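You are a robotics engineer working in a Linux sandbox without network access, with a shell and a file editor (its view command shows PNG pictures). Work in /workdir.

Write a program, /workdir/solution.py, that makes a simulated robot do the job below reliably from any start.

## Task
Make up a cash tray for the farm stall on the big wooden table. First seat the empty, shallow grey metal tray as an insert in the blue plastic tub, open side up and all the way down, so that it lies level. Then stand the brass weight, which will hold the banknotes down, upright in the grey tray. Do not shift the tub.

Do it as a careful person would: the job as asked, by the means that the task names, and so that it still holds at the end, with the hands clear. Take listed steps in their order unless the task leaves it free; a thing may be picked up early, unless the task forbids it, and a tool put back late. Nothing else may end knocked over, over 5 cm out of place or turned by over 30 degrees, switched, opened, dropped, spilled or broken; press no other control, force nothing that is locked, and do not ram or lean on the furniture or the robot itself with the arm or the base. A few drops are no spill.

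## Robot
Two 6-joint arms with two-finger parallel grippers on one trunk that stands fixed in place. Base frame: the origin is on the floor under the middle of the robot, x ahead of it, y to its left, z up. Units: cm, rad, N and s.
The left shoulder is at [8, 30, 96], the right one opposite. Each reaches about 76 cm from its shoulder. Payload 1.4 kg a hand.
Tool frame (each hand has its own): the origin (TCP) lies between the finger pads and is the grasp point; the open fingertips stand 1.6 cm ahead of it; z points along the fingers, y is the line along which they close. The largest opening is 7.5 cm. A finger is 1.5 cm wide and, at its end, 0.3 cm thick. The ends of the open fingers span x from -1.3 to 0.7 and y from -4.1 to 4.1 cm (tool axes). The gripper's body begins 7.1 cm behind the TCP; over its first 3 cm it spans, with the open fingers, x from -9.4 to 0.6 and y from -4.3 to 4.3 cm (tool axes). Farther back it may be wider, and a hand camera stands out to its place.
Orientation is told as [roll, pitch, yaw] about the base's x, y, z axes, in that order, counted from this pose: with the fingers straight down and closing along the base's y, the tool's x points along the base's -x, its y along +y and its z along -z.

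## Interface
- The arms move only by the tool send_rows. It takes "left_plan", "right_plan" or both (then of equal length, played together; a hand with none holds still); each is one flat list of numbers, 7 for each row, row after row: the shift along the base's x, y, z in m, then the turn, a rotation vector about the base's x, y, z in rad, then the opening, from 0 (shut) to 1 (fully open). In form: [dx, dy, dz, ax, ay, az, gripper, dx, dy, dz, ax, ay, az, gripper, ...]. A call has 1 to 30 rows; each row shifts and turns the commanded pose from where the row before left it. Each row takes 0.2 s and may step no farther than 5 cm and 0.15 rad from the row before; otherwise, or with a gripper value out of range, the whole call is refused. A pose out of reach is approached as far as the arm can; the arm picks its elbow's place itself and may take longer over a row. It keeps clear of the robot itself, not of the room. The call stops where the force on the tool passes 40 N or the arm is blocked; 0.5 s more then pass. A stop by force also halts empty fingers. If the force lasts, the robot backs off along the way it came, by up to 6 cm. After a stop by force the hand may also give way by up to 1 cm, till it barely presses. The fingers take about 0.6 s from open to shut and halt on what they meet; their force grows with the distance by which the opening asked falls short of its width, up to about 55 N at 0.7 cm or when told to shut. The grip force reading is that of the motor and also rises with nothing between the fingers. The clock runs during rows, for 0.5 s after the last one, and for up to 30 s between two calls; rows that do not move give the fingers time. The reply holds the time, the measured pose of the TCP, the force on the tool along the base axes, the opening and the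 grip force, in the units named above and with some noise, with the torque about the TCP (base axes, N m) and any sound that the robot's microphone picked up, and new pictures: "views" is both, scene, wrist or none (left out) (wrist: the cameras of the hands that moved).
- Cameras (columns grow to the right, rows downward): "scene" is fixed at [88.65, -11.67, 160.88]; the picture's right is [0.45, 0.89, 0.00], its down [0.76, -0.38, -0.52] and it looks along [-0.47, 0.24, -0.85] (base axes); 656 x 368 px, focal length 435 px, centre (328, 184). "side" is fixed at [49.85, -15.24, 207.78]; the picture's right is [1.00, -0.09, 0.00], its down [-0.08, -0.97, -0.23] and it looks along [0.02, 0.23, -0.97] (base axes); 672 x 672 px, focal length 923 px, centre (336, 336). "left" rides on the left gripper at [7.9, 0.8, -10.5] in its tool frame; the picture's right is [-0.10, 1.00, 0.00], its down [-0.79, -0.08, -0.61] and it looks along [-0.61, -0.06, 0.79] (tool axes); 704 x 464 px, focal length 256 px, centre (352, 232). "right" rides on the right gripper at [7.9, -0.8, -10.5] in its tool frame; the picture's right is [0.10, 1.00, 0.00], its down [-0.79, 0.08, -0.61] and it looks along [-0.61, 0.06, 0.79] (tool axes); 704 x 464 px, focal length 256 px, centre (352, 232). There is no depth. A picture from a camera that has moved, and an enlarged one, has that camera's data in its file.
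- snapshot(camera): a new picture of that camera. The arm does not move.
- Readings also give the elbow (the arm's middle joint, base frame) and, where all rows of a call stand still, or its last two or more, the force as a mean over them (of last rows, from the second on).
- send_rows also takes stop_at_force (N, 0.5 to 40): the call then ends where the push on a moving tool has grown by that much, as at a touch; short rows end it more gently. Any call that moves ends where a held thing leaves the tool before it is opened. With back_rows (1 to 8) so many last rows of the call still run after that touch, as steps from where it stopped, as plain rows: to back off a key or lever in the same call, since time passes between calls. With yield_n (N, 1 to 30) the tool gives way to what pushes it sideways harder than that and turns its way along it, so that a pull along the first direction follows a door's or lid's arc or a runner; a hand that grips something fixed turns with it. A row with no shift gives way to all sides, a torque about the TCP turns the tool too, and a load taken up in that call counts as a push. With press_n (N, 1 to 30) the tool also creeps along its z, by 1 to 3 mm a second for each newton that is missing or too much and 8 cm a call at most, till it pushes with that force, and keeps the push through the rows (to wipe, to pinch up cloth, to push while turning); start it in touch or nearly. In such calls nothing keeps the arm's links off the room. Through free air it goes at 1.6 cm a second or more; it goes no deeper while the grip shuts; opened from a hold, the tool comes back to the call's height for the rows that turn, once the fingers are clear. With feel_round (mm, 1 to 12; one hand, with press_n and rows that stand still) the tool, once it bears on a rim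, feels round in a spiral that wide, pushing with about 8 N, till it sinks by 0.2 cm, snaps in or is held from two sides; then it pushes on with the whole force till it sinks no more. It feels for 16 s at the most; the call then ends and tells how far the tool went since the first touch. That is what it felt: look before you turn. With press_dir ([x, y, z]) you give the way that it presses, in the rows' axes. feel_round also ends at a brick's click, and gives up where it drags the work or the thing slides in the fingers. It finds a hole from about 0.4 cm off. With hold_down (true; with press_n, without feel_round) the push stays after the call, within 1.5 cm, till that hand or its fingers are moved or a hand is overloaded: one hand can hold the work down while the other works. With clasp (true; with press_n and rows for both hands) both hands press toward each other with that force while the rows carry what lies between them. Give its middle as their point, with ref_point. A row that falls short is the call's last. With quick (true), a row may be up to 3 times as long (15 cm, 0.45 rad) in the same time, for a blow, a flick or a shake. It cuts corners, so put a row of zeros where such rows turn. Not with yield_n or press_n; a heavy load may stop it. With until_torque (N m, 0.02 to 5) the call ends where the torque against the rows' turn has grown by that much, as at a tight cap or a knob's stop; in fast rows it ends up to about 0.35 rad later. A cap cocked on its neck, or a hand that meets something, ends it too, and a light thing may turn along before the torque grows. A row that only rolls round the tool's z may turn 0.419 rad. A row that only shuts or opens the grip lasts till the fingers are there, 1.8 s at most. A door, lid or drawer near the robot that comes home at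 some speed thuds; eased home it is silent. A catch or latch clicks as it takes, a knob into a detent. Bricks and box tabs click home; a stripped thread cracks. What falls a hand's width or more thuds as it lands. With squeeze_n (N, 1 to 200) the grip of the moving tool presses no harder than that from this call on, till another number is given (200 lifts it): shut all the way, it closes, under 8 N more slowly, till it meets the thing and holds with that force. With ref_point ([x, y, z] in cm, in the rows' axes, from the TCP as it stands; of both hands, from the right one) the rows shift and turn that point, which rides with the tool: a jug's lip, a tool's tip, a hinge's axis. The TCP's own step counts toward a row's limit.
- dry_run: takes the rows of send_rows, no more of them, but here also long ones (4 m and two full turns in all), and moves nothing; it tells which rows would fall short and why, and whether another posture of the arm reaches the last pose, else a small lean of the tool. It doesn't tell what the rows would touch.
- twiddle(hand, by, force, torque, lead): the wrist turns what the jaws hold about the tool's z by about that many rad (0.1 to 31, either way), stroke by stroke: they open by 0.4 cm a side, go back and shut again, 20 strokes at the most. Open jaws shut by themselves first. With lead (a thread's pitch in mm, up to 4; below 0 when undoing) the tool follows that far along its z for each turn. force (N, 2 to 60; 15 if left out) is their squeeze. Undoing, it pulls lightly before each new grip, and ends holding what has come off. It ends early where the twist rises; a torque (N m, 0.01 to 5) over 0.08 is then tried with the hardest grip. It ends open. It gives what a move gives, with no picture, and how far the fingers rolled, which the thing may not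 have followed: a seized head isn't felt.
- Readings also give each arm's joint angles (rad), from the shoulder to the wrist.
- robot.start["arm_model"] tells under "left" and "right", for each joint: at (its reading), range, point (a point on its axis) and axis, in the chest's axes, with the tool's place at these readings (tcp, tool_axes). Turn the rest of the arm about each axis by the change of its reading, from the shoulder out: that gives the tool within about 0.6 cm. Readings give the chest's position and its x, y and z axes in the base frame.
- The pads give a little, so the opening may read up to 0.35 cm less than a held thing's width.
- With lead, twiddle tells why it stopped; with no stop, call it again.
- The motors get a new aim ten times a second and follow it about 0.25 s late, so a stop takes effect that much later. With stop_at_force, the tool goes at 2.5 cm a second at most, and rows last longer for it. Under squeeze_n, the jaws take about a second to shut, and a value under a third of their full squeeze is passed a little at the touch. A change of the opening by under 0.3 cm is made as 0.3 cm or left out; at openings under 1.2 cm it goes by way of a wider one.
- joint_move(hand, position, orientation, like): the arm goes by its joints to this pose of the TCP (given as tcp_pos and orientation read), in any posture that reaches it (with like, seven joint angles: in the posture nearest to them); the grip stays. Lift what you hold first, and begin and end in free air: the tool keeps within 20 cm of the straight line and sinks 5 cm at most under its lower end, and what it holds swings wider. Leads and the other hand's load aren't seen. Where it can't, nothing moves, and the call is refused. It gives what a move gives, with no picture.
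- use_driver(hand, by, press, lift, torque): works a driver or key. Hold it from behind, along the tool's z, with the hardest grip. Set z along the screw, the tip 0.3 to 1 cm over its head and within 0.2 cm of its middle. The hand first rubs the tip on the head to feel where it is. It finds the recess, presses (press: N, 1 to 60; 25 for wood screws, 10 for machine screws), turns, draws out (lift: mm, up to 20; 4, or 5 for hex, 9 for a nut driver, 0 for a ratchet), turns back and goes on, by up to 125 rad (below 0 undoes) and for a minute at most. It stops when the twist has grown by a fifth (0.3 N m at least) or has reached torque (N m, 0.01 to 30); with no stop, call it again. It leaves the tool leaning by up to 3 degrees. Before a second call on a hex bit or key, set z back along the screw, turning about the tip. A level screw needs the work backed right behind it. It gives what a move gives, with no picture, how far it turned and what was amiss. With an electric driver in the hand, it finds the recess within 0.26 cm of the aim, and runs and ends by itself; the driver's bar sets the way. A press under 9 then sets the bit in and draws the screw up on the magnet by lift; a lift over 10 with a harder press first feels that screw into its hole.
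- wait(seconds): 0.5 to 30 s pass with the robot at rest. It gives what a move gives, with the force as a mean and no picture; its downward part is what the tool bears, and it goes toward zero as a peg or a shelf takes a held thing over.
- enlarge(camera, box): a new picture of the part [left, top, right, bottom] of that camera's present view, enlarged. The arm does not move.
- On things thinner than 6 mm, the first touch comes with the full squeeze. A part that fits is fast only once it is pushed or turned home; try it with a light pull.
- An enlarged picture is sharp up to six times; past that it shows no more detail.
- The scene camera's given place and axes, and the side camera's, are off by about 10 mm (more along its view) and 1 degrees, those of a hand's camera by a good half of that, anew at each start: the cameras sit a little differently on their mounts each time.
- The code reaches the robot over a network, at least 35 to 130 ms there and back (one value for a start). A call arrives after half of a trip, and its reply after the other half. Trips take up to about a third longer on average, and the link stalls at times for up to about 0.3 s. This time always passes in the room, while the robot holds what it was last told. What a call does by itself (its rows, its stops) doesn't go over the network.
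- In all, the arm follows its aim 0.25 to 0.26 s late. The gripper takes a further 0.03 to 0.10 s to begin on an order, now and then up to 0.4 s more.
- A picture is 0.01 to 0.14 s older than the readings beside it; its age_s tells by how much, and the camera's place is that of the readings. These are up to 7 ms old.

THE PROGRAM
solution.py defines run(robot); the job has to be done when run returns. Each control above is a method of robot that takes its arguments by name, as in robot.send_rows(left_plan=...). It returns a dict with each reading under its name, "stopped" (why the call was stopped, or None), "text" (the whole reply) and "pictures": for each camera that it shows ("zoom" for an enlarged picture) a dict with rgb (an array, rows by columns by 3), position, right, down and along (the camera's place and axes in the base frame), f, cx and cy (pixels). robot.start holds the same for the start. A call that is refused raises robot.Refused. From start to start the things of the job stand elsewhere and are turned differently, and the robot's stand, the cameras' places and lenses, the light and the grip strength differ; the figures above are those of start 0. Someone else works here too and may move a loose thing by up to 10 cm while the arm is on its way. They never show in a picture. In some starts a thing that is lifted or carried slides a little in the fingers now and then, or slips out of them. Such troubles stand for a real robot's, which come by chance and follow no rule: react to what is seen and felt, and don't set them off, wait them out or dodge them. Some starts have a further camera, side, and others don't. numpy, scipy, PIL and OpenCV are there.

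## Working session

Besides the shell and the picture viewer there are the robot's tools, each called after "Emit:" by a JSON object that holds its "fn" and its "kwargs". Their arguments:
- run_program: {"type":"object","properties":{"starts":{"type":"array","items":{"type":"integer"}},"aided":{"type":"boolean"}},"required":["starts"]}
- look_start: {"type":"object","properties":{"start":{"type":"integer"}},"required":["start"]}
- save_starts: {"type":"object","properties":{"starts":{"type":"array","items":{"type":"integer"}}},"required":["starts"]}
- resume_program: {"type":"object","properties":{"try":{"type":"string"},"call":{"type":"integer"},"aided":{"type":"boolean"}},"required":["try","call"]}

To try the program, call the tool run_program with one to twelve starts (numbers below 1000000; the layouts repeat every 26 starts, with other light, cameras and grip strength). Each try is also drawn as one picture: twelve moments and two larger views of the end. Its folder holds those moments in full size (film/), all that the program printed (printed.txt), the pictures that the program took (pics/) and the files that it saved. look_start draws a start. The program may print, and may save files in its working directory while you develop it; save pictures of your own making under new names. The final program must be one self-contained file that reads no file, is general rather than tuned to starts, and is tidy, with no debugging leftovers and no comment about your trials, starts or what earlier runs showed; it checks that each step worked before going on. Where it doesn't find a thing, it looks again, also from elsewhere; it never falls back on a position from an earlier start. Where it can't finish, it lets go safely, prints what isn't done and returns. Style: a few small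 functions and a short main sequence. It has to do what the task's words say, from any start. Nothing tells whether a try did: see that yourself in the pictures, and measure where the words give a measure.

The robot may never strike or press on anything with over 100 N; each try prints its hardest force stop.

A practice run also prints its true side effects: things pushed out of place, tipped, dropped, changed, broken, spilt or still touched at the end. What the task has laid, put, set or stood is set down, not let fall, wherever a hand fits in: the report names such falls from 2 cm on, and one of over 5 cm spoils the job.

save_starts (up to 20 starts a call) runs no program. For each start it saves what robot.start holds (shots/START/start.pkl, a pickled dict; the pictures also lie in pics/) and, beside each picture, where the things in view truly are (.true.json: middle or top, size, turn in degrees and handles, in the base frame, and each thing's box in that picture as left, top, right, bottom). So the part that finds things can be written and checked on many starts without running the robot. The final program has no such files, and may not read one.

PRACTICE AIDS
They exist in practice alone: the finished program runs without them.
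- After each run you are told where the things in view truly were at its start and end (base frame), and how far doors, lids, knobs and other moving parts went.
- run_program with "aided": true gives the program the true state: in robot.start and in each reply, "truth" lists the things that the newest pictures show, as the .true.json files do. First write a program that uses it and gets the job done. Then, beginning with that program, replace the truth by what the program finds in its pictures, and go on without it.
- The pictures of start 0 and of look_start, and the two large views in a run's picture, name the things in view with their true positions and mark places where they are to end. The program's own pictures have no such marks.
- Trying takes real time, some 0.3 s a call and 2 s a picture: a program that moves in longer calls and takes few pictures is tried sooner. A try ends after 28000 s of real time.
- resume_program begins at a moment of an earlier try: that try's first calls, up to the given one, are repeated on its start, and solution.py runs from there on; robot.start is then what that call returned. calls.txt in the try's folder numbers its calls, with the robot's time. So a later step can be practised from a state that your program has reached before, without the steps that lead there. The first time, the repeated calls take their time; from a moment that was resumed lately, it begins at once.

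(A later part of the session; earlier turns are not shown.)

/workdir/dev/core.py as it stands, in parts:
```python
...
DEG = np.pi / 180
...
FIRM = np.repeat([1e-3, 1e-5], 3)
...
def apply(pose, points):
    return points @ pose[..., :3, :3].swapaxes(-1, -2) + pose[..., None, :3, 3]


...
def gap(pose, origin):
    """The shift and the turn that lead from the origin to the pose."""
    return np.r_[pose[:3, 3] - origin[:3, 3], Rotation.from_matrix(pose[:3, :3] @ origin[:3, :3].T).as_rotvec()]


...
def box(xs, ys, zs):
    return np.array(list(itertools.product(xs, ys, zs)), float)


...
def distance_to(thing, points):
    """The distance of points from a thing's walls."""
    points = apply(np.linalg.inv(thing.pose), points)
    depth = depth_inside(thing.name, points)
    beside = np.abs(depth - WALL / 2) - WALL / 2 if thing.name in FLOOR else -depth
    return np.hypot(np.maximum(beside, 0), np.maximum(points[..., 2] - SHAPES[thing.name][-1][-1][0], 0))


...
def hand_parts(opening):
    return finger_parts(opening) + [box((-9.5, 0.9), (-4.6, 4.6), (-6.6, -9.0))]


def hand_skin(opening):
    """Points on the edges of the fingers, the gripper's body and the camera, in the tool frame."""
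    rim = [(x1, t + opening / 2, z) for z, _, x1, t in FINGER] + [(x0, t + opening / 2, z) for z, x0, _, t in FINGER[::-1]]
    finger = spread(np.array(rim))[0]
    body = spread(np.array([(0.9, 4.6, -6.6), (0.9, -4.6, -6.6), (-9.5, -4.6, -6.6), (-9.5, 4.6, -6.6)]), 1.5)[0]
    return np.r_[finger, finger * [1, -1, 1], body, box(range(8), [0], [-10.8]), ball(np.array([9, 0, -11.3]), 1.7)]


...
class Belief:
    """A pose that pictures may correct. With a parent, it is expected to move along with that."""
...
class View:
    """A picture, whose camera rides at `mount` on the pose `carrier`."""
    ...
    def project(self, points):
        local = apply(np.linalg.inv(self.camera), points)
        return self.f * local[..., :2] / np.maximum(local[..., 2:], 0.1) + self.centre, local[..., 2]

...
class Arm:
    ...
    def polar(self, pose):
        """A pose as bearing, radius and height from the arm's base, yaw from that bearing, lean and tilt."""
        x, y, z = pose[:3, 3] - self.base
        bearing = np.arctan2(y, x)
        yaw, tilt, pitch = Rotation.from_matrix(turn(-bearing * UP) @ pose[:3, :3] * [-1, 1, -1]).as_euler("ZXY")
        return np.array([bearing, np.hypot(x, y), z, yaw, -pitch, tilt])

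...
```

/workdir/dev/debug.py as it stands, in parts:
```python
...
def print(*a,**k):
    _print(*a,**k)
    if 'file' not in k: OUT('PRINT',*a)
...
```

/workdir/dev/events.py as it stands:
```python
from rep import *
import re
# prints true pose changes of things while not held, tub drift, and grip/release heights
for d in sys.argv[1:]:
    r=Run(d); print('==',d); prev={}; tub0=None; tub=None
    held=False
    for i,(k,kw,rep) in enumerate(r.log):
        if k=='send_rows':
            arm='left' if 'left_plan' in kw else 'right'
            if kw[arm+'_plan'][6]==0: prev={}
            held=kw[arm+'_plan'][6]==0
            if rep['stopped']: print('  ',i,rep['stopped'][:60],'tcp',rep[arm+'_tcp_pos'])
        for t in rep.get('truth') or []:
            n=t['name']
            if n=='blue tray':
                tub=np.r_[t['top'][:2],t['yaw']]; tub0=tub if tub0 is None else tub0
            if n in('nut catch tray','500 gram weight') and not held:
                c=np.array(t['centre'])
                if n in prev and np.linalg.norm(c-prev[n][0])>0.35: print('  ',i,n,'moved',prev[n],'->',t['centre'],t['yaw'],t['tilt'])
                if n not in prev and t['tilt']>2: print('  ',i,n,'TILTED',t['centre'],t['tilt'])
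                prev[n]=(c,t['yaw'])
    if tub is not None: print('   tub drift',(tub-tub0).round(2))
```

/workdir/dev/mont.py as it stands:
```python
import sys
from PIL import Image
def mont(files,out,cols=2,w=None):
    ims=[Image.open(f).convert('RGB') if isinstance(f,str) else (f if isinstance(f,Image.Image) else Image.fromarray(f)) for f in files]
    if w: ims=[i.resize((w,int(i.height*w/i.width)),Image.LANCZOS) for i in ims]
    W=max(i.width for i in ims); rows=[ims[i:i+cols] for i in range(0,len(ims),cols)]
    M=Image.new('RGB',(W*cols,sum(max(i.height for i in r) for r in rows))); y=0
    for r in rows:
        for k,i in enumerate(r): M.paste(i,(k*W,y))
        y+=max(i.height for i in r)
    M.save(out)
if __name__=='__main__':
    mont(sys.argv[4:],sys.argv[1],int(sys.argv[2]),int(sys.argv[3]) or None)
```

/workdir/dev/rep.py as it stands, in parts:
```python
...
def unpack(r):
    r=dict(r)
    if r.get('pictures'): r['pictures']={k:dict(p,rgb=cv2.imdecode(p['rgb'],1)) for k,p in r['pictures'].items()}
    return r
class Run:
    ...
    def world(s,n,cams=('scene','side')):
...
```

View /workdir/m.png

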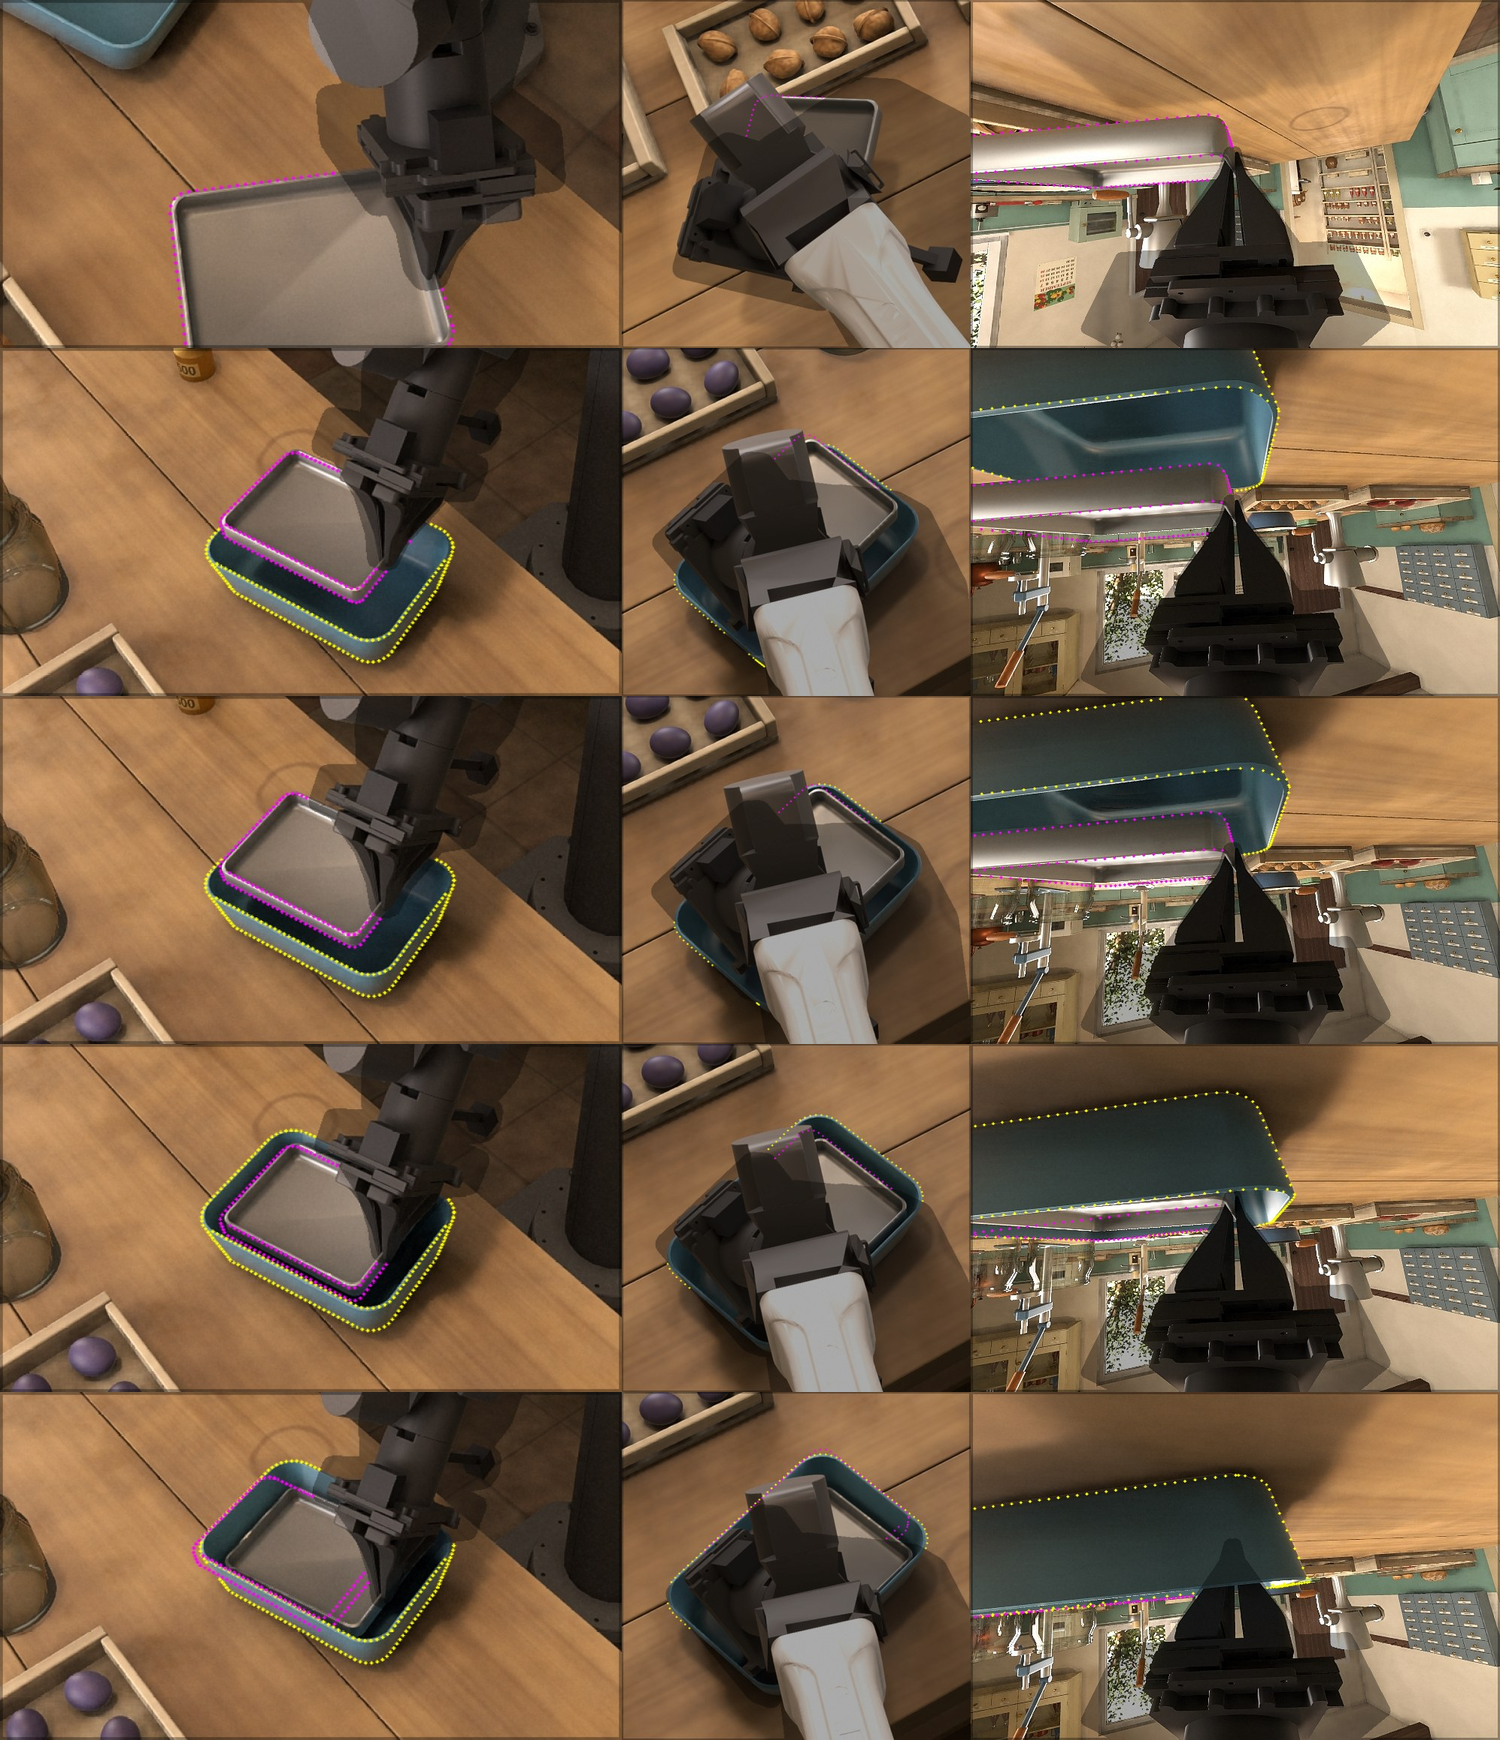

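```bash
cd /workdir; grep -n "PLAN weight" runs/011_start36/out.txt | head; awk '/PLAN weight/{f=1} f' runs/011_start36/out.txt | cut -c1-200 | head -90; python dev/events.py runs/011_start36
```

```text
85:PLAN weight call 109 right tcp [0.0 0.0 2.4] r=52.3 yaw,lean,tilt=[-24 50 0] m=14.4 -> rest [-1.5 0.0 0.3] tip 0 cpu 0.1
107:PLAN weight call 135 left tcp [0.0 0.0 2.4] r=61.2 yaw,lean,tilt=[-21 40 0] m=5.4 -> rest [0.0 0.0 0.3] tip 0 cpu 0.1
138:PLAN weight call 174 left tcp [0.0 0.0 2.4] r=59.4 yaw,lean,tilt=[18 40 -0] m=6.0 -> rest [0.0 0.0 0.3] tip 0 cpu 0.1
150:PLAN weight call 185 left tcp [0.0 0.0 2.4] r=59.0 yaw,lean,tilt=[18 40 0] m=6.4 -> rest [-0.0 0.0 0.3] tip 0 cpu 0.1
162:PLAN weight call 196 left tcp [0.0 0.0 2.4] r=59.4 yaw,lean,tilt=[18 40 0] m=6.0 -> rest [0.0 0.0 0.3] tip 0 cpu 0.2
174:PLAN weight call 207 left tcp [0.0 0.0 2.4] r=59.0 yaw,lean,tilt=[18 40 0] m=6.4 -> rest [0.0 0.0 0.3] tip 0 cpu 0.1
186:PLAN weight call 218 left tcp [0.0 0.0 2.4] r=59.0 yaw,lean,tilt=[18 40 0] m=6.4 -> rest [0.0 0.0 0.3] tip 0 cpu 0.1
198:PLAN weight call 229 left tcp [0.0 0.0 2.4] r=59.0 yaw,lean,tilt=[18 40 0] m=6.4 -> rest [0.0 0.0 0.3] tip 0 cpu 0.1
210:PLAN weight call 240 left tcp [0.0 0.0 2.4] r=59.0 yaw,lean,tilt=[18 40 0] m=6.4 -> rest [0.0 0.0 0.3] tip 0 cpu 0.1
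222:PLAN weight call 251 left tcp [0.0 0.0 2.4] r=59.4 yaw,lean,tilt=[18 40 0] m=6.0 -> rest [0.0 -0.0 0.3] tip 0 cpu 0.2
PLAN weight call 109 right tcp [0.0 0.0 2.4] r=52.3 yaw,lean,tilt=[-24 50 0] m=14.4 -> rest [-1.5 0.0 0.3] tip 0 cpu 0.1
   move left z=100.0 calls 2 err [-0.09 -0.05 -0.14][-0.2 0.2 0.3] lead [-0.33 0.00 0.05][0.1 0.1 0.8] m 9.8
   move right z=91.0 calls 1 err [-0.71 -0.24 -0.03][0.1 0.9 0.8] lead [0.36 0.13 -0.06][0.2 -0.5 -0.4] m 12.4
   move right z=89.9 calls 1 err [-0.03 -0.11 -0.09][-0.2 0.1 -0.2] lead [0.39 0.25 0.02][0.4 -0.6 -0.2] m 12.4
 LOOK 12 call 116 t=135.0 cpu 3.0 right tub:0.82/0.89/0.75 tray:0.63/0.65/0.71 weight:0.66/0.63/0.72 hand+[-0.51 0.26 0.25][1.4 0.3 -0.1] w=7.5
      tray [59.19 7.14 80.40] yaw 24.7 tilt 0.0 | err [0.59 -0.16 -0.00] yaw 0.7 T tilt 0
      weight [53.65 -8.51 80.00] yaw 0.4 tilt 0.0 | err [0.65 -0.11 -0.05] yaw 8.4 T tilt 0
   move right z=86.9 calls 2 err [-0.01 0.08 -0.11][-0.0 -0.3 0.0] lead [-0.10 -0.19 -0.60][-0.6 0.7 -0.1] m 13.2
 LOOK 13 call 121 t=140.7 cpu 3.2 right tub:0.80/0.89/0.72 tray:0.62/0.67/0.00 weight:0.72/0.63/0.69 hand+[-0.08 0.06 0.01][0.1 -0.1 0.1] w=7.5
      tray [59.20 7.11 80.40] yaw 24.5 tilt 0.0 | err [0.60 -0.19 -0.00] yaw 0.5 T tilt 0
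      weight [53.64 -8.53 80.00] yaw 0.4 tilt 0.0 | err [0.64 -0.13 -0.05] yaw 8.4 T tilt 0
   move right z=82.4 calls 3 err [1.16 0.16 1.63][1.1 -3.5 -0.5] lead [-2.16 -0.98 -2.83][-3.4 5.8 1.4] m 14.3
 LOOK 14 call 127 t=147.5 cpu 2.8 right tub:0.80/0.89/0.71 tray:0.66/0.65/0.00 weight:0.74/0.15/0.73 hand+[-0.11 -0.06 0.12][-0.0 -0.2 -0.1] w=7.48
      tray [59.34 7.42 80.40] yaw 23.9 tilt 0.0 | err [0.54 -0.18 -0.00] yaw -0.1 T tilt 0
      weight [53.64 -8.55 80.00] yaw 0.5 tilt 0.0 | err [0.64 -0.15 -0.05] yaw 8.5 T tilt 0
   move right z=82.4 calls 3 err [1.13 0.09 1.69][1.3 -3.5 0.1] lead [-2.13 -1.09 -2.89][-3.6 5.8 1.0] m 14.3
PRINT the fingers did not get down to the weight; looking again
   move right z=91.0 calls 1 err [-1.28 -1.07 -2.07][-2.6 3.2 0.9] lead [0.28 0.07 0.87][0.4 -0.9 0.1] m 12.8
   move right z=100.0 calls 2 err [0.17 -0.18 0.45][-0.4 -0.3 0.0] lead [-0.15 0.19 -0.03][0.3 -0.2 0.1] m 8.6
FIND call 135 tub [58.55 6.91 80.00] yaw 23.7 tilt 0.0 | err [0.55 -0.19 0.00] yaw 0.7 T tilt None
FIND call 135 tray [59.34 7.45 80.40] yaw 23.5 tilt 0.0 | err [0.64 -0.05 0.00] yaw 0.5 T tilt 0
FIND call 135 weight [53.57 -8.49 80.00] yaw 0.1 tilt 0.0 | err [0.57 -0.09 -0.05] yaw 8.1 T tilt 0
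PLAN weight call 135 left tcp [0.0 0.0 2.4] r=61.2 yaw,lean,tilt=[-21 40 0] m=5.4 -> rest [0.0 0.0 0.3] tip 0 cpu 0.1
   move left z=91.0 calls 1 err [0.26 0.60 0.53][-0.4 -0.6 1.3] lead [-0.30 -0.28 -0.48][0.5 0.5 -0.5] m 3.5
   move left z=89.9 calls 1 err [-0.05 0.02 0.11][0.2 0.2 0.2] lead [-0.25 -0.30 -0.59][0.4 0.4 -0.7] m 3.5
 LOOK 15 call 140 t=168.6 cpu 2.2 left tub:0.80/0.89/0.81 tray:0.64/0.65/0.00 weight:0.65/0.00/0.74 hand+[0.81 0.45 -0.91][1.6 -0.8 1.6] w=7.5
      tray [59.30 7.36 80.40] yaw 23.4 tilt 0.0 | err [0.60 -0.14 0.00] yaw 0.4 T tilt 0
      weight [53.62 -8.47 80.00] yaw 0.2 tilt 0.0 | err [0.62 -0.07 -0.05] yaw 8.2 T tilt 0
   move left z=86.9 calls 3 err [-0.07 -0.05 -0.29][-0.0 0.2 -0.2] lead [0.04 -0.22 1.38][-0.9 -0.9 0.1] m 4.6
 LOOK 16 call 146 t=173.8 cpu 2.5 left tub:0.82/0.86/0.73 tray:0.64/0.66/0.00 weight:0.67/0.00/0.73 hand+[-0.08 -0.09 -0.12][-0.2 0.0 0.4] w=7.5
      tray [59.29 7.35 80.40] yaw 23.4 tilt 0.0 | err [0.59 -0.15 0.00] yaw 0.4 T tilt 0
      weight [53.66 -8.42 80.00] yaw 0.3 tilt 0.0 | err [0.66 -0.02 -0.05] yaw 8.3 T tilt 0
   move left z=82.4 calls 3 err [0.07 0.07 -0.21][0.2 -0.3 -0.3] lead [-0.03 0.11 -0.48][0.3 0.5 0.1] m 5.5
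 LOOK 17 call 152 t=180.1 cpu 2.2 left tub:0.82/0.75/0.35 tray:0.63/0.66/0.00 weight:0.70/0.00/0.70 hand+[-0.05 0.04 0.10][-0.2 0.0 0.3] w=7.5
      tray [59.28 7.35 80.40] yaw 23.3 tilt 0.0 | err [0.58 -0.15 0.00] yaw 0.3 T tilt 0
      weight [53.66 -8.37 80.00] yaw 0.2 tilt 0.0 | err [0.66 0.03 -0.05] yaw 8.2 T tilt 0
   move left z=82.4 calls 0 err [0.01 0.06 -0.11][0.1 -0.3 0.1] lead [-0.07 0.13 -0.45][0.3 0.5 -0.0] m 5.5
   grip 0 -> 4.24 drift [-0.08 0.02 -0.04][0.1 0.1 -0.2] at z=82.25
   move left z=83.3 calls 6 err [-0.03 0.13 -0.46][0.4 0.2 0.1] lead [1.43 -1.50 3.94][-4.6 -4.7 -0.6] m 5.0
   move left z=85.8 calls 3 err [0.18 -0.12 0.27][-0.1 -0.2 -0.0] lead [0.99 -1.25 5.11][-5.1 -5.2 -0.5] m 4.4
 LOOK 18 call 165 t=192.3 cpu 2.2 left tub:0.83/0.84/0.78 tray:0.63/0.63/0.00 weight:0.56/0.00/0.68 hand+[-0.02 0.04 -0.27][-0.3 0.2 0.4] w=4.22
      tray [59.30 7.35 80.40] yaw 23.3 tilt 0.0 | err [0.60 -0.15 0.00] yaw 0.3 T tilt 0
      weight [53.77 -8.48 83.40] yaw 0.6 tilt 0.5 | err [0.66 -0.06 0.15] yaw 12.6 T tilt 0
      grasp [-0.01 0.09 -0.05][0.2 -0.1 -0.1]
   STOPPED stopped in row 5 (left hand): the held thing left the tool; the commanded pose is now the measured one
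PRINT the weight slipped out of the fingers; looking again
   grip 1.0 -> 1.0 drift [-0.11 -0.02 -0.16][0.1 0.2 -0.0] at z=94.74
   move left z=96.4 calls 2 err [0.04 0.08 0.05][0.0 -0.0 0.0] lead [0.09 -0.08 -0.53][0.3 0.5 -0.1] m 2.4
   move left z=102.4 calls 1 err [0.17 -0.09 0.44][-1.4 -1.5 0.0] lead [-0.08 0.01 -0.97][0.3 1.3 -0.3] m 0.3
   move left z=100.0 calls 2 err [-0.27 -0.14 -0.57][-0.8 0.8 0.5] lead [0.05 0.00 0.49][0.5 -0.5 0.3] m 8.9
FIND call 174 tub [58.54 6.92 80.00] yaw 23.6 tilt 0.0 | err [0.54 -0.18 0.00] yaw 0.6 T tilt None
FIND call 174 tray [59.34 7.44 80.40] yaw 23.5 tilt 0.0 | err [0.64 -0.06 0.00] yaw 0.5 T tilt 0
FIND call 174 weight [49.87 -10.08 80.00] yaw 0.0 tilt 0.0 | err [1.67 -0.28 0.75] yaw 72.0 T tilt 90
PLAN weight call 174 left tcp [0.0 0.0 2.4] r=59.4 yaw,lean,tilt=[18 40 -0] m=6.0 -> rest [0.0 0.0 0.3] tip 0 cpu 0.1
   move left z=91.0 calls 1 err [-0.12 -0.01 1.00][-1.0 -0.8 -0.1] lead [0.12 -0.04 -0.51][0.5 0.3 0.4] m 3.6
   move left z=89.9 calls 2 err [0.02 -0.05 -0.03][0.1 0.1 0.0] lead [0.31 0.00 -0.31][-0.1 -0.3 0.4] m 3.8
 LOOK 19 call 180 t=217.9 cpu 2.4 left tub:0.82/0.88/0.78 tray:0.64/0.54/0.69 weight:0.26/0.27/0.30 hand+[0.10 0.01 0.03][-0.0 -0.0 0.0] w=7.5
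      tray [59.28 7.40 80.40] yaw 23.6 tilt 0.0 | err [0.58 -0.10 0.00] yaw 0.6 T tilt 0
      weight [49.87 -10.08 80.00] yaw 0.0 tilt 0.0 | err [1.67 -0.28 0.75] yaw 72.0 T tilt 90
PRINT the weight is not where it was; looking again
   move left z=91.0 calls 1 err [-0.01 -0.04 -0.25][-0.2 -0.2 -0.0] lead [0.22 0.03 -0.09][0.1 -0.1 0.4] m 3.5
   move left z=100.0 calls 2 err [-0.11 0.10 0.06][0.1 0.0 0.0] lead [-0.09 -0.34 -0.02][-0.3 -0.1 0.2] m 8.9
FIND call 185 tub [58.55 6.92 80.00] yaw 23.6 tilt 0.0 | err [0.55 -0.18 0.00] yaw 0.6 T tilt None
FIND call 185 tray [59.34 7.44 80.40] yaw 23.5 tilt 0.0 | err [0.64 -0.06 0.00] yaw 0.5 T tilt 0
FIND call 185 weight [49.69 -9.62 80.00] yaw 0.0 tilt 0.0 | err [1.49 0.18 0.75] yaw 72.0 T tilt 90
PLAN weight call 185 left tcp [0.0 0.0 2.4] r=59.0 yaw,lean,tilt=[18 40 0] m=6.4 -> rest [-0.0 0.0 0.3] tip 0 cpu 0.1
   move left z=91.0 calls 1 err [-0.37 0.11 0.37][-0.7 0.2 -0.1] lead [0.02 -0.05 -0.39][0.5 0.1 0.2] m 4.2
   move left z=89.9 calls 2 err [0.11 -0.21 0.06][-0.2 -0.3 0.0] lead [0.17 0.12 -0.33][0.2 -0.3 0.1] m 4.4
 LOOK 20 call 191 t=237.5 cpu 2.4 left tub:0.82/0.89/0.78 tray:0.64/0.56/0.68 weight:0.26/0.19/0.26 hand+[0.08 -0.02 0.00][-0.0 -0.0 0.0] w=7.5
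      tray [59.28 7.39 80.40] yaw 23.5 tilt 0.0 | err [0.58 -0.11 0.00] yaw 0.5 T tilt 0
      weight [49.69 -9.62 80.00] yaw 0.0 tilt 0.0 | err [1.49 0.18 0.75] yaw 72.0 T tilt 90
PRINT the weight is not where it was; looking again
   move left z=91.0 calls 1 err [-0.13 0.14 -0.58][0.3 0.2 -0.0] lead [0.22 0.00 0.25][-0.1 -0.5 0.1] m 4.1
   move left z=100.0 calls 2 err [-0.03 0.10 0.07][0.2 0.2 -0.3] lead [-0.11 -0.32 -0.08][-0.7 -0.3 0.4] m 8.9
FIND call 196 tub [58.55 6.92 80.00] yaw 23.6 tilt 0.0 | err [0.55 -0.18 0.00] yaw 0.6 T tilt None
FIND call 196 tray [59.34 7.44 80.40] yaw 23.5 tilt 0.0 | err [0.64 -0.06 0.00] yaw 0.5 T tilt 0
FIND call 196 weight [49.82 -10.08 80.00] yaw 0.0 tilt 0.0 | err [1.62 -0.28 0.75] yaw 72.0 T tilt 90
PLAN weight call 196 left tcp [0.0 0.0 2.4] r=59.4 yaw,lean,tilt=[18 40 0] m=6.0 -> rest [0.0 0.0 0.3] tip 0 cpu 0.2
   move left z=91.0 calls 1 err [-0.40 0.26 0.45][-0.6 0.5 0.2] lead [0.08 -0.17 -0.53][0.3 0.2 0.2] m 3.7
   move left z=89.9 calls 2 err [0.01 -0.09 0.13][-0.3 0.1 0.1] lead [0.06 -0.06 -0.90][0.8 -0.2 0.1] m 4.0
 LOOK 21 call 202 t=257.1 cpu 2.5 left tub:0.82/0.88/0.77 tray:0.63/0.53/0.71 weight:0.28/0.32/0.30 hand+[0.09 -0.01 -0.03][-0.0 0.0 0.0] w=7.5
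      tray [59.27 7.42 80.40] yaw 23.6 tilt 0.0 | err [0.57 -0.08 0.00] yaw 0.6 T tilt 0
      weight [49.82 -10.08 80.00] yaw 0.0 tilt 0.0 | err [1.62 -0.28 0.75] yaw 72.0 T tilt 90
PRINT the weight is not where it was; looking again
   move left z=91.0 calls 1 err [-0.18 0.11 -0.70][0.4 0.3 -0.1] lead [0.15 -0.16 -0.18][0.5 -0.4 0.1] m 3.6
   move left z=100.0 calls 2 err [-0.08 0.04 -0.07][-0.1 0.3 0.0] lead [-0.06 -0.24 -0.16][-0.2 -0.2 -0.1] m 9.1
FIND call 207 tub [58.55 6.92 80.00] yaw 23.6 tilt 0.0 | err [0.55 -0.18 0.00] yaw 0.6 T tilt None
FIND call 207 tray [59.34 7.44 80.40] yaw 23.5 tilt 0.0 | err [0.64 -0.06 0.00] yaw 0.5 T tilt 0
FIND call 207 weight [49.70 -9.59 80.00] yaw 0.1 tilt 0.0 | err [1.50 0.21 0.75] yaw 72.1 T tilt 90
PLAN weight call 207 left tcp [0.0 0.0 2.4] r=59.0 yaw,lean,tilt=[18 40 0] m=6.4 -> rest [0.0 0.0 0.3] tip 0 cpu 0.1
== runs/011_start36
   121 nut catch tray moved (array([58.6,  7.3, 81.4]), 114.0) -> [58.8, 7.6, 81.4] 114.0 0
   165 stopped in row 5 (left hand): the held thing left the tool;  tcp [54.06, -11.49, 97.32]
   166 500 gram weight TILTED [48.2, -9.8, 82.2] 90
   tub drift [ 0.1  0.3 -1. ]
```

```bash
cd /workdir; python dev/mont.py m.png 1 1900 runs/011_start36/look13.jpg runs/011_start36/look14.jpg runs/011_start36/look19.jpg; cat dev/data.py; cat dev/kin.py
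```

```text
import sys,pickle,glob,json,time; sys.path.insert(0,'dev')
import core
from core import *
from mont import mont
NAMES={'tray':('nut catch tray',1.0,90),'weight':('500 gram weight',2.95,0),'tub':('blue tray',0.4,0)}
def truth(lst):
    T={t['name']:t for t in lst}; out={}
    for n,(k,h,dy) in NAMES.items():
        if k in T:
            t=T[k]; c=np.array(t.get('centre',t.get('top')))
            out[n]=frame(c-h*UP,turn(UP*DEG*(t['yaw']+dy)))
    return out
class Fake:
    def __init__(s,n):
        s.start=pickle.load(open(f'shots/{n}/start.pkl','rb'))
        s.truth=truth(sum([json.load(open(f))['things'] for f in glob.glob(f'shots/{n}/pics/*.true.json')],[]))
    def snapshot(s,camera): return {'pictures':{camera:s.start['pictures'][camera]}}
    def enlarge(s,camera,box):
        p=dict(s.start['pictures'][camera]); l,t,r,b=box; k=2
        p['rgb']=cv2.resize(p['rgb'][t:b,l:r],None,fx=k,fy=k,interpolation=cv2.INTER_CUBIC); p['f']*=k; p['cx']=(p['cx']-l)*k; p['cy']=(p['cy']-t)*k
        return {'pictures':{'zoom':p}}
SHOTS=sorted(int(x.split('/')[1]) for x in glob.glob('shots/*'))
def yawerr(A,B): return (np.degrees(np.arctan2(A[1,0],A[0,0])-np.arctan2(B[1,0],B[0,0]))+90)%180-90
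import numpy as np
def ik(side,P,R):
    """vectorised; returns margins"""
    W=P+R@np.array([-4.38,0,-16.65])
    d=W-np.array([6,30*side,96.])
    az=np.arctan2(d[...,1],d[...,0]); e=np.stack([np.cos(az),np.sin(az),0*az],-1); n=np.stack([-np.sin(az),np.cos(az),0*az],-1)
    z=R[...,2]; sn=(z*n).sum(-1); zp=z-sn[...,None]*n; zp/=np.linalg.norm(zp,axis=-1,keepdims=True)
    phi=np.arctan2((zp*e).sum(-1),-zp[...,2])
    Q=d-7.4*zp; r=(Q*e).sum(-1)-2; h=Q[...,2]; D=np.hypot(r,h); L1,L2=26.4,25.22
    al=np.arctan2(r,h)-np.arccos(np.clip((L1**2+D**2-L2**2)/(2*L1*D),-1,1))
    el=np.pi-np.arccos(np.clip((L1**2+L2**2-D**2)/(2*L1*L2),-1,1))
    q4=np.pi-phi-al-el-0.2405
    a5=np.cross(n,zp); x=R[...,0]
    roll=np.arctan2((np.cross(a5,x)*z).sum(-1),(a5*x).sum(-1))
    return dict(az=az,q2=al,q3=el+0.2405,q4=q4,side=np.arcsin(sn),roll=roll,slack=L1+L2-D)
def margin(side,P,R):
    k=ik(side,P,R)
    return np.minimum.reduce([k['slack'],(1.536-k['q4'])*20,(2.059-abs(k['roll']))*20])
def toolR(yaw,lean):
    # yaw: as orientation yaw; lean>0: wrist toward the camera side
    from scipy.spatial.transform import Rotation as Rot
    yaw,lean=np.broadcast_arrays(yaw,lean)
    return Rot.from_euler('xyz',np.stack([0*yaw,-lean,yaw],-1).reshape(-1,3)).as_matrix().reshape(yaw.shape+(3,3))@np.diag([-1.,1,-1])
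```

View /workdir/m.png

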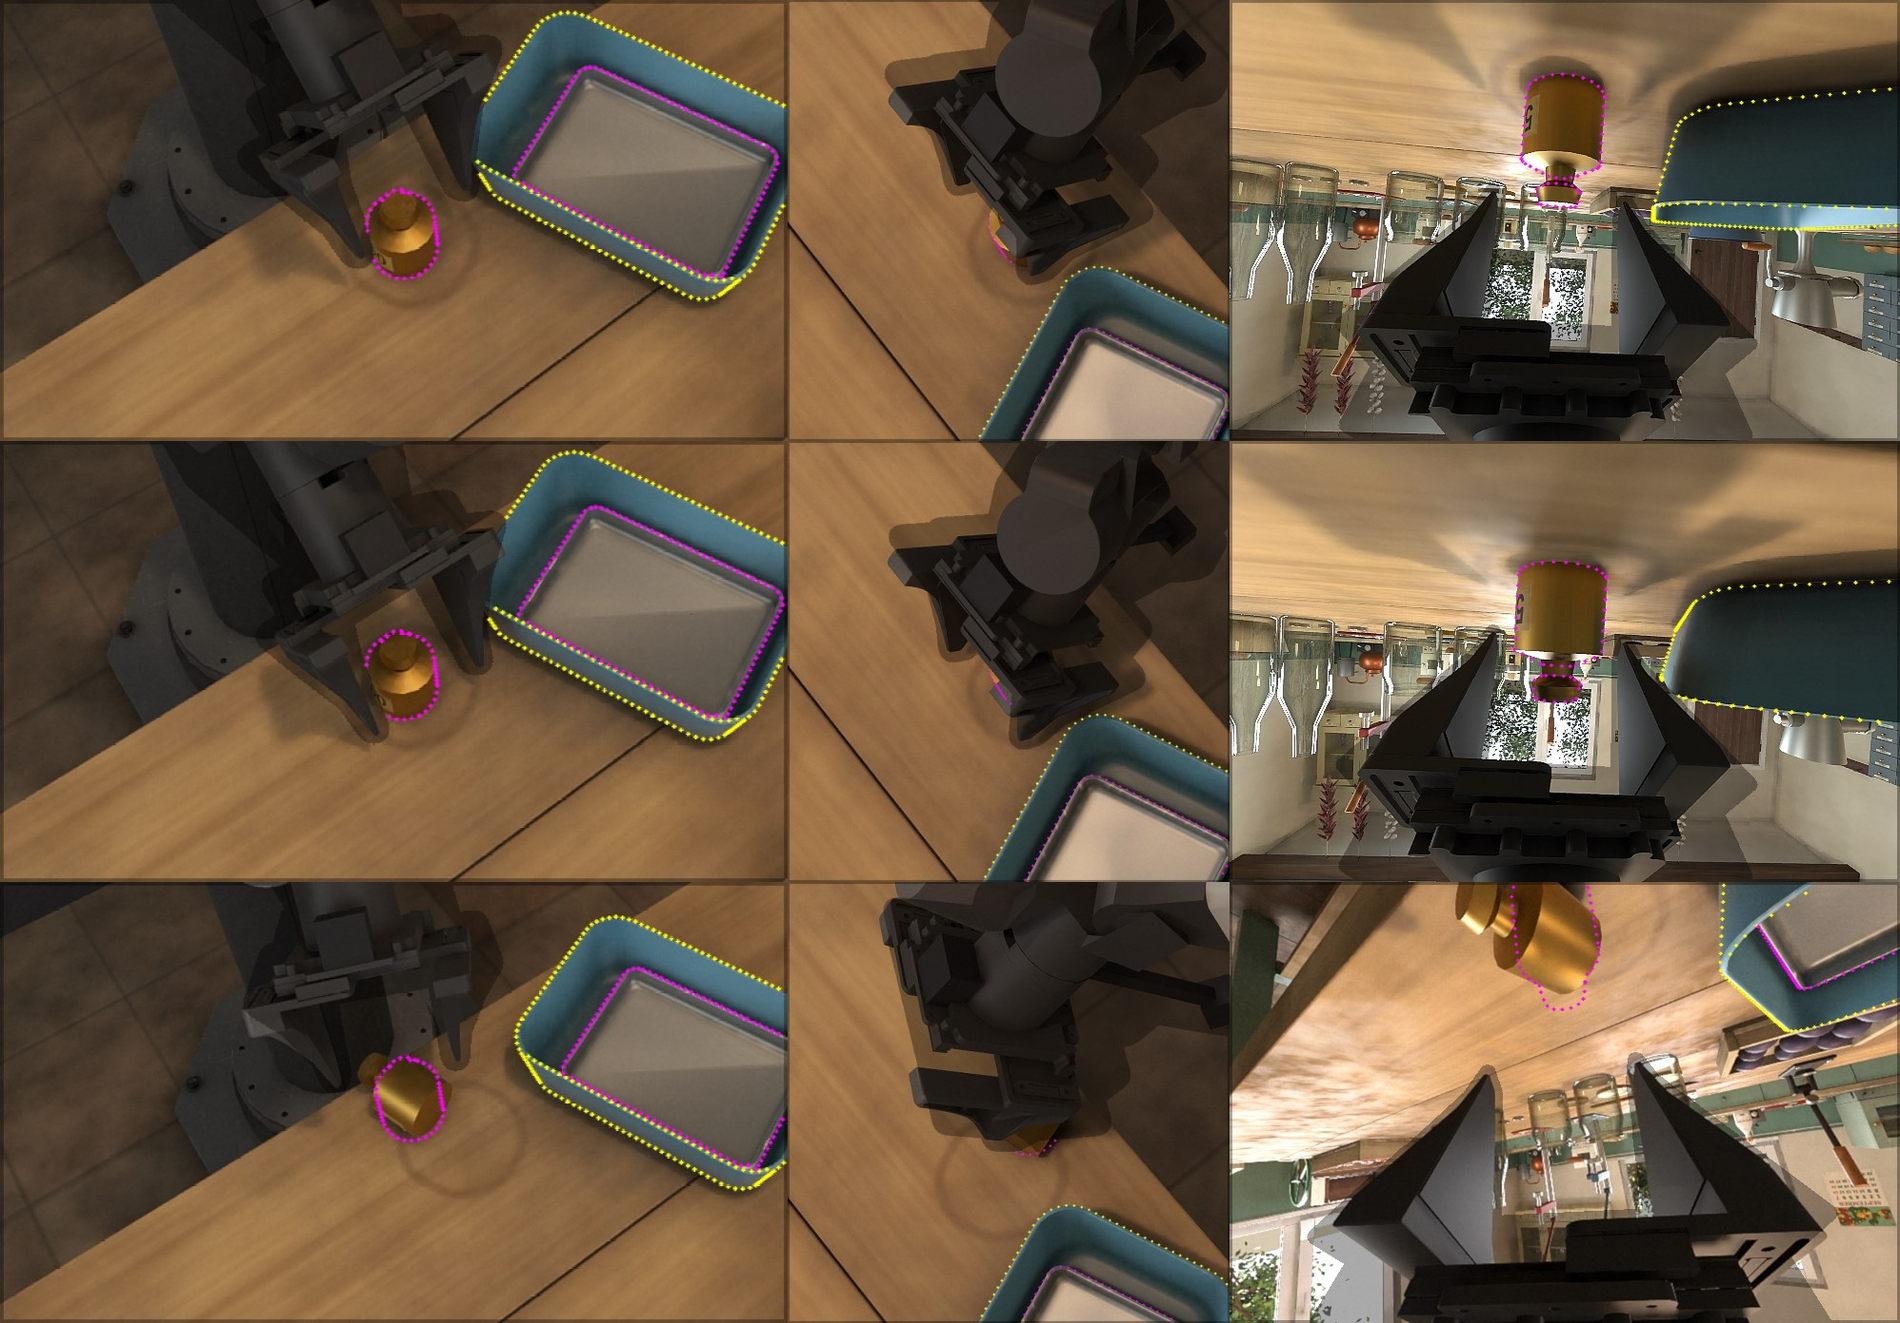

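```bash
cd /workdir; cat > dev/carve.py <<'E'
from rep import *
xs=np.arange(-13,14,0.3); ys=np.arange(-10,10.01,0.3); zs=np.arange(-28,3,0.3)
V=box(xs,ys,zs).astype(np.float32)
acc={}
from multiprocessing import Pool
def job(path):
    r=Run(path); out={}
    for n in range(len(r.looks)-1):
        i,st,arm,name,a,k=r.looks[n]; nx=r.looks[n+1]
        d=nx[1]['arms'][arm=='right']; d0=st['arms'][arm=='right']
        if d.get('seen_at') is None or np.linalg.norm(gap(d['seen_at'],d0['read'])[:3])>0.3: continue
        pose=d['shift']@d['seen_at']@d['twist']; key=(arm,'open' if d0['width']>7 else 'shut' if d0['width']<1 else 'mid')
        for k_,kw,rep in r.log[i:i+2]:
            if k_!='enlarge': continue
            p=unpack(rep)['pictures']['zoom']; v=View(p,Belief(st['cams'][kw['camera']],FIRM))
            rgb=cv2.GaussianBlur(p['rgb'],(0,0),1.5).astype(float); sat=rgb.max(2)-rgb.min(2)
            free=((sat>0.3*rgb.max(2))&(sat>25)).astype(np.uint8)
            px=v.project(apply(pose,V))[0].round().astype(int); h,w=free.shape
            ok=(px[:,0]>=0)&(px[:,0]<w)&(px[:,1]>=0)&(px[:,1]<h)
            A=out.setdefault(key,np.zeros((2,len(V)),np.int16)); A[0,ok]+=free[px[ok,1],px[ok,0]]; A[1,ok]+=1
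    return out
paths=[p for p in sorted(glob.glob('runs/01*')) if p[-2:] not in ('30',)]
with Pool(8) as P:
    for o in P.imap_unordered(job,paths):
        for k,A in o.items(): acc[k]=acc.get(k,0)+A
pickle.dump((xs,ys,zs,acc),open('dev/carve.pkl','wb'))
print({k:A[1].max() for k,A in acc.items()})
E
nproc; time python dev/carve.py
```

```text
2
{('left', 'mid'): np.int16(220), ('left', 'shut'): np.int16(316), ('right', 'open'): np.int16(100), ('right', 'mid'): np.int16(184), ('right', 'shut'): np.int16(42), ('left', 'open'): np.int16(60)}
real	2m42.096s
user	5m6.625s
sys	0m8.210s
```

```bash
cd /workdir; cat > dev/carve2.py <<'E'
from data import *
from PIL import Image,ImageDraw
xs,ys,zs,acc=pickle.load(open('dev/carve.pkl','rb'))
S=5
def panel(M,a,b,title,parts,ia,ib):
    im=cv2.resize((255*np.clip(M/0.25,0,1)).astype(np.uint8).T,None,fx=S,fy=S,interpolation=cv2.INTER_NEAREST); im=np.dstack([im]*3).copy()
    f=lambda u,v:(int((u-a[0])/0.3*S+S/2),int((v-b[0])/0.3*S+S/2))
    for u in range(int(a[0])//2*2,int(a[-1])+1,2):
        cv2.line(im,f(u,b[0]),f(u,b[-1]),(120,160,255),1); cv2.putText(im,str(u),(f(u,0)[0]+1,im.shape[0]-3),0,0.35,(200,0,0))
    for v in range(int(b[0])//2*2,int(b[-1])+1,2):
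        cv2.line(im,f(a[0],v),f(a[-1],v),(120,160,255),1); cv2.putText(im,str(v),(1,f(0,v)[1]-1),0,0.35,(200,0,0))
    for p in parts:
        h=cv2.convexHull(np.array([f(q[ia],q[ib]) for q in p])); cv2.polylines(im,[h],True,(255,0,0),1)
    cv2.putText(im,title,(30,15),0,0.5,(0,150,0),2)
    return im
rows=[]
for st,op in (('open',7.5),('shut',0.24)):
    A=sum(acc[(a,st)].astype(float) for a in('left','right')).reshape(2,len(xs),len(ys),len(zs))
    F=np.where(A[1]>5,A[0]/np.maximum(A[1],1),1)
    parts=hand_parts(op)+getattr(core,'EXTRA',[])
    ims=[panel(F.min(1),xs,zs,st+' x-z',parts,0,2),panel(F.min(0),ys,zs,st+' y-z',parts,1,2),panel(F[:,:,zs>-11].min(2),xs,ys,st+' x-y z>-11',parts,0,1)]
    H=max(i.shape[0] for i in ims); rows.append(np.hstack([np.pad(i,((0,H-i.shape[0]),(0,6),(0,0))) for i in ims]))
Image.fromarray(np.vstack(rows)).save('m.png')
E
python dev/carve2.py
```

```text
(no output)
```

View /workdir/m.png

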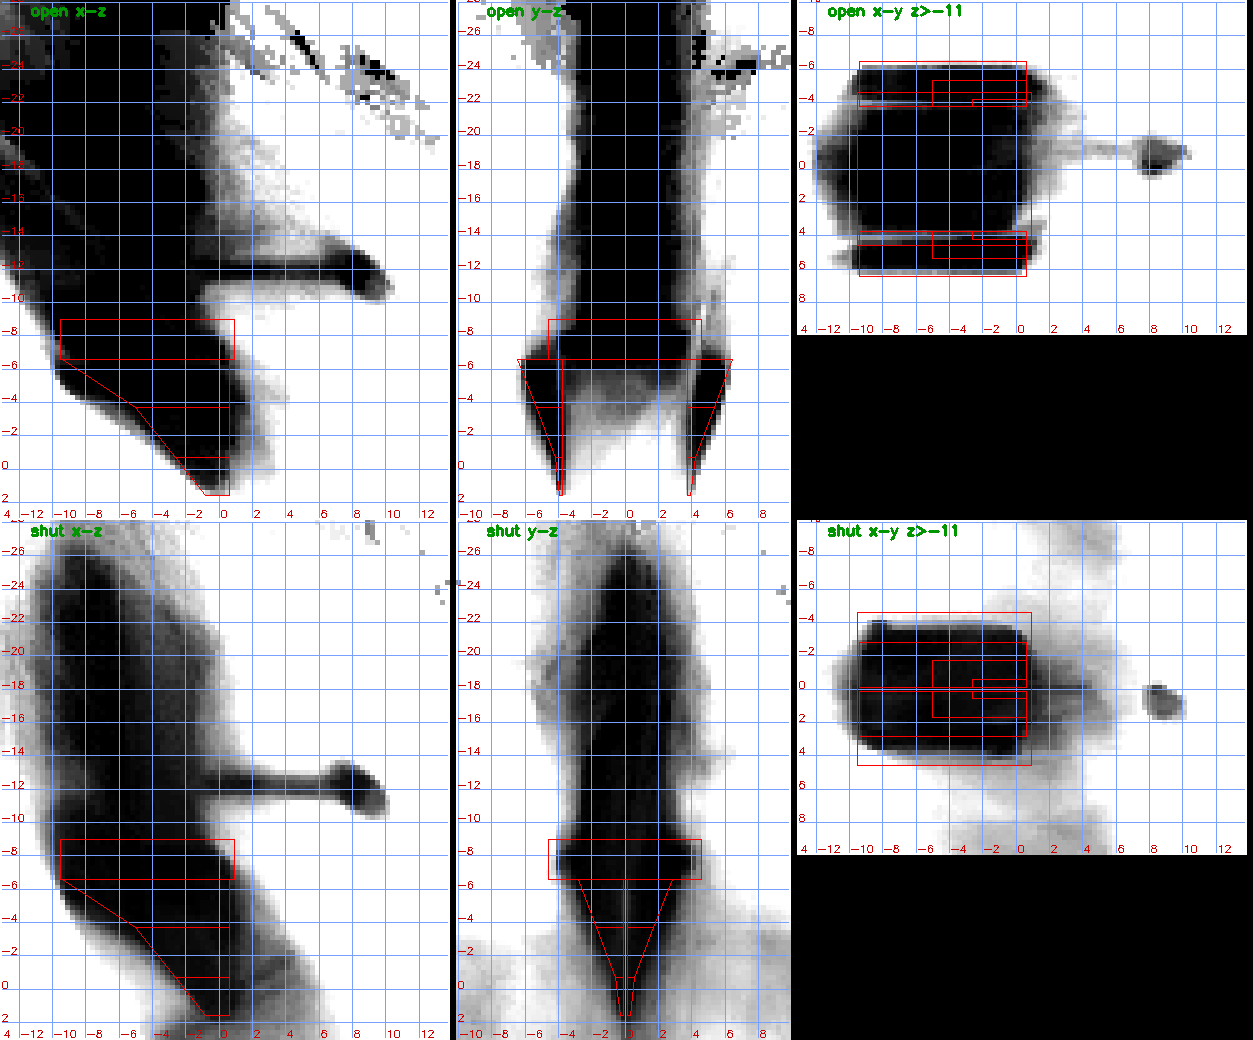

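```bash
cd /workdir; cat > dev/t.py <<'E'
from rep import *
r=Run('runs/011_start36')
for n in (13,14):
    w,arm,name=r.world(n)
    for dz in (0,):
        P=apply(arm.pose,hand_skin(7.5)); d=distance_to(w.things['tub'],P); i=d.argmin()
        print(n,arm.pose[:3,3].round(2),arm.polar(arm.pose)[3:]/DEG,'room',d.min().round(2),hand_skin(7.5)[i].round(1),P[i].round(1),'lowest cam',P[-14:,2].min(), 'elbow',arm.elbow)
    print(apply(arm.pose,np.array([[-4.4,0,-16.65],[-4.4,0,-24],[9,0,-11]])))
for i in range(119,131):
    k,kw,rep=r.log[i]
    if k=='send_rows': print(i,rep['right_tcp_pos'],rep['right_orientation'],rep['right_force'],rep['right_wrist_torque'],rep['right_joint angles'],rep['right_elbow'])
print(r.start['arm_model']['right'])
print(r.start['chest position'])
E
python dev/t.py
```

```text
13 [53.64 -8.43 86.79] [-2.39347785e+01  5.03038461e+01 -1.65386945e-02] room 1.48 [0.6 4.  0.6] [53.7 -4.4 85.9] lowest cam 85.6477490272085 elbow [ 20.71 -21.8  117.8 ]
[[ 43.64053791  -8.49974697 100.81202468]
 [ 37.98527747  -8.53976674 105.50658833]
 [ 39.42923309  -8.53457561  86.89275033]]
14 [54.8  -8.36 84.03] [-23.92116747  53.5304948    1.08139671] room 0.7 [ 0.6  5.2 -3.2] [51.9 -3.2 85.5] lowest cam 82.06255969820583 elbow [ 22.18 -21.1  116.7 ]
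[[ 44.02757409  -8.61498455  97.46154495]
 [ 38.11687712  -8.69577154 101.82956907]
 [ 40.60633753  -8.34726791  83.32980875]]
121 [55.04, -8.4, 83.36] [0.014, -0.869, -0.017] [-0.9, -1.6, 4.9] [0.16, 0.14, 0.09] [0.503, 0.672, 0.0, 1.73, -0.063, 1.946, 0.353] [22.2, -21.12, 116.72]
122 [54.98, -8.58, 83.1] [0.009, -0.876, -0.014] [1.8, 0.5, 3.6] [0.22, -0.01, -0.02] [0.503, 0.672, 0.0, 1.745, -0.086, 1.953, 0.349] [22.2, -21.11, 116.59]
123 [55.02, -8.63, 83.15] [0.007, -0.878, -0.012] [1.9, 2.5, 4.0] [0.27, 0.13, -0.03] [0.501, 0.672, 0.0, 1.747, -0.091, 1.951, 0.344] [22.18, -21.1, 116.7]
127 [55.12, -8.73, 83.07] [0.014, -0.873, -0.005] [0.8, 0.8, 3.9] [0.12, 0.15, -0.13] [0.494, 0.672, 0.0, 1.747, -0.093, 1.934, 0.335] [22.2, -21.32, 116.59]
128 [55.12, -8.71, 83.08] [0.016, -0.874, -0.007] [1.4, 2.6, 4.1] [0.19, 0.18, -0.08] [0.494, 0.672, 0.0, 1.749, -0.094, 1.934, 0.335] [22.19, -21.29, 116.7]
129 [55.09, -8.65, 83.06] [0.014, -0.874, -0.005] [0.3, 0.2, 4.2] [0.25, 0.05, -0.03] [0.496, 0.672, 0.0, 1.749, -0.094, 1.936, 0.335] [22.19, -21.2, 116.61]
130 [53.81, -9.72, 87.9] [-0.053, -0.817, 0.061] [-1.2, 0.0, -2.7] [0.03, -0.09, -0.02] [0.49, 0.553, 0.0, 1.691, 0.143, 1.929, 0.309] [20.0, -22.5, 118.49]
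{'at': [0.76969, 0.31189, 0.0, 1.32418, 1.51337, 1.56992, 0.76637], 'range': [[-2.58309, 3.01942], [-1.53589, 2.05949], [0.0, 0.0], [0.03491, 3.05433], [-1.53589, 1.53589], [0.03491, 3.10669], [-2.05949, 2.05949]], 'point': [[6.0, -30.0, -4.09], [7.43, -28.61, 0.0], [7.43, -28.61, 0.0], [13.25, -22.97, 25.13], [31.09, -5.68, 29.52], [33.89, -2.98, 22.09], [31.03, -5.74, 18.59]], 'axis': [[0.0, 0.0, 1.0], [-0.6959, 0.7182, 0.0], [0.0, 0.0, 0.0], [-0.6959, 0.7182, 0.0], [-0.6959, 0.7182, 0.0], [-0.7182, -0.6958, 0.0079], [-0.0063, -0.0049, -1.0]], 'slides': [False, False, False, False, False, False, False], 'tcp': [26.55, -5.82, 5.51], 'tool_axes': [[-1.0, -0.0033, 0.0063], [-0.0033, 1.0, -0.0049], [-0.0063, -0.0049, -1.0]]}
[-0.01, 0.0, 95.98]
```

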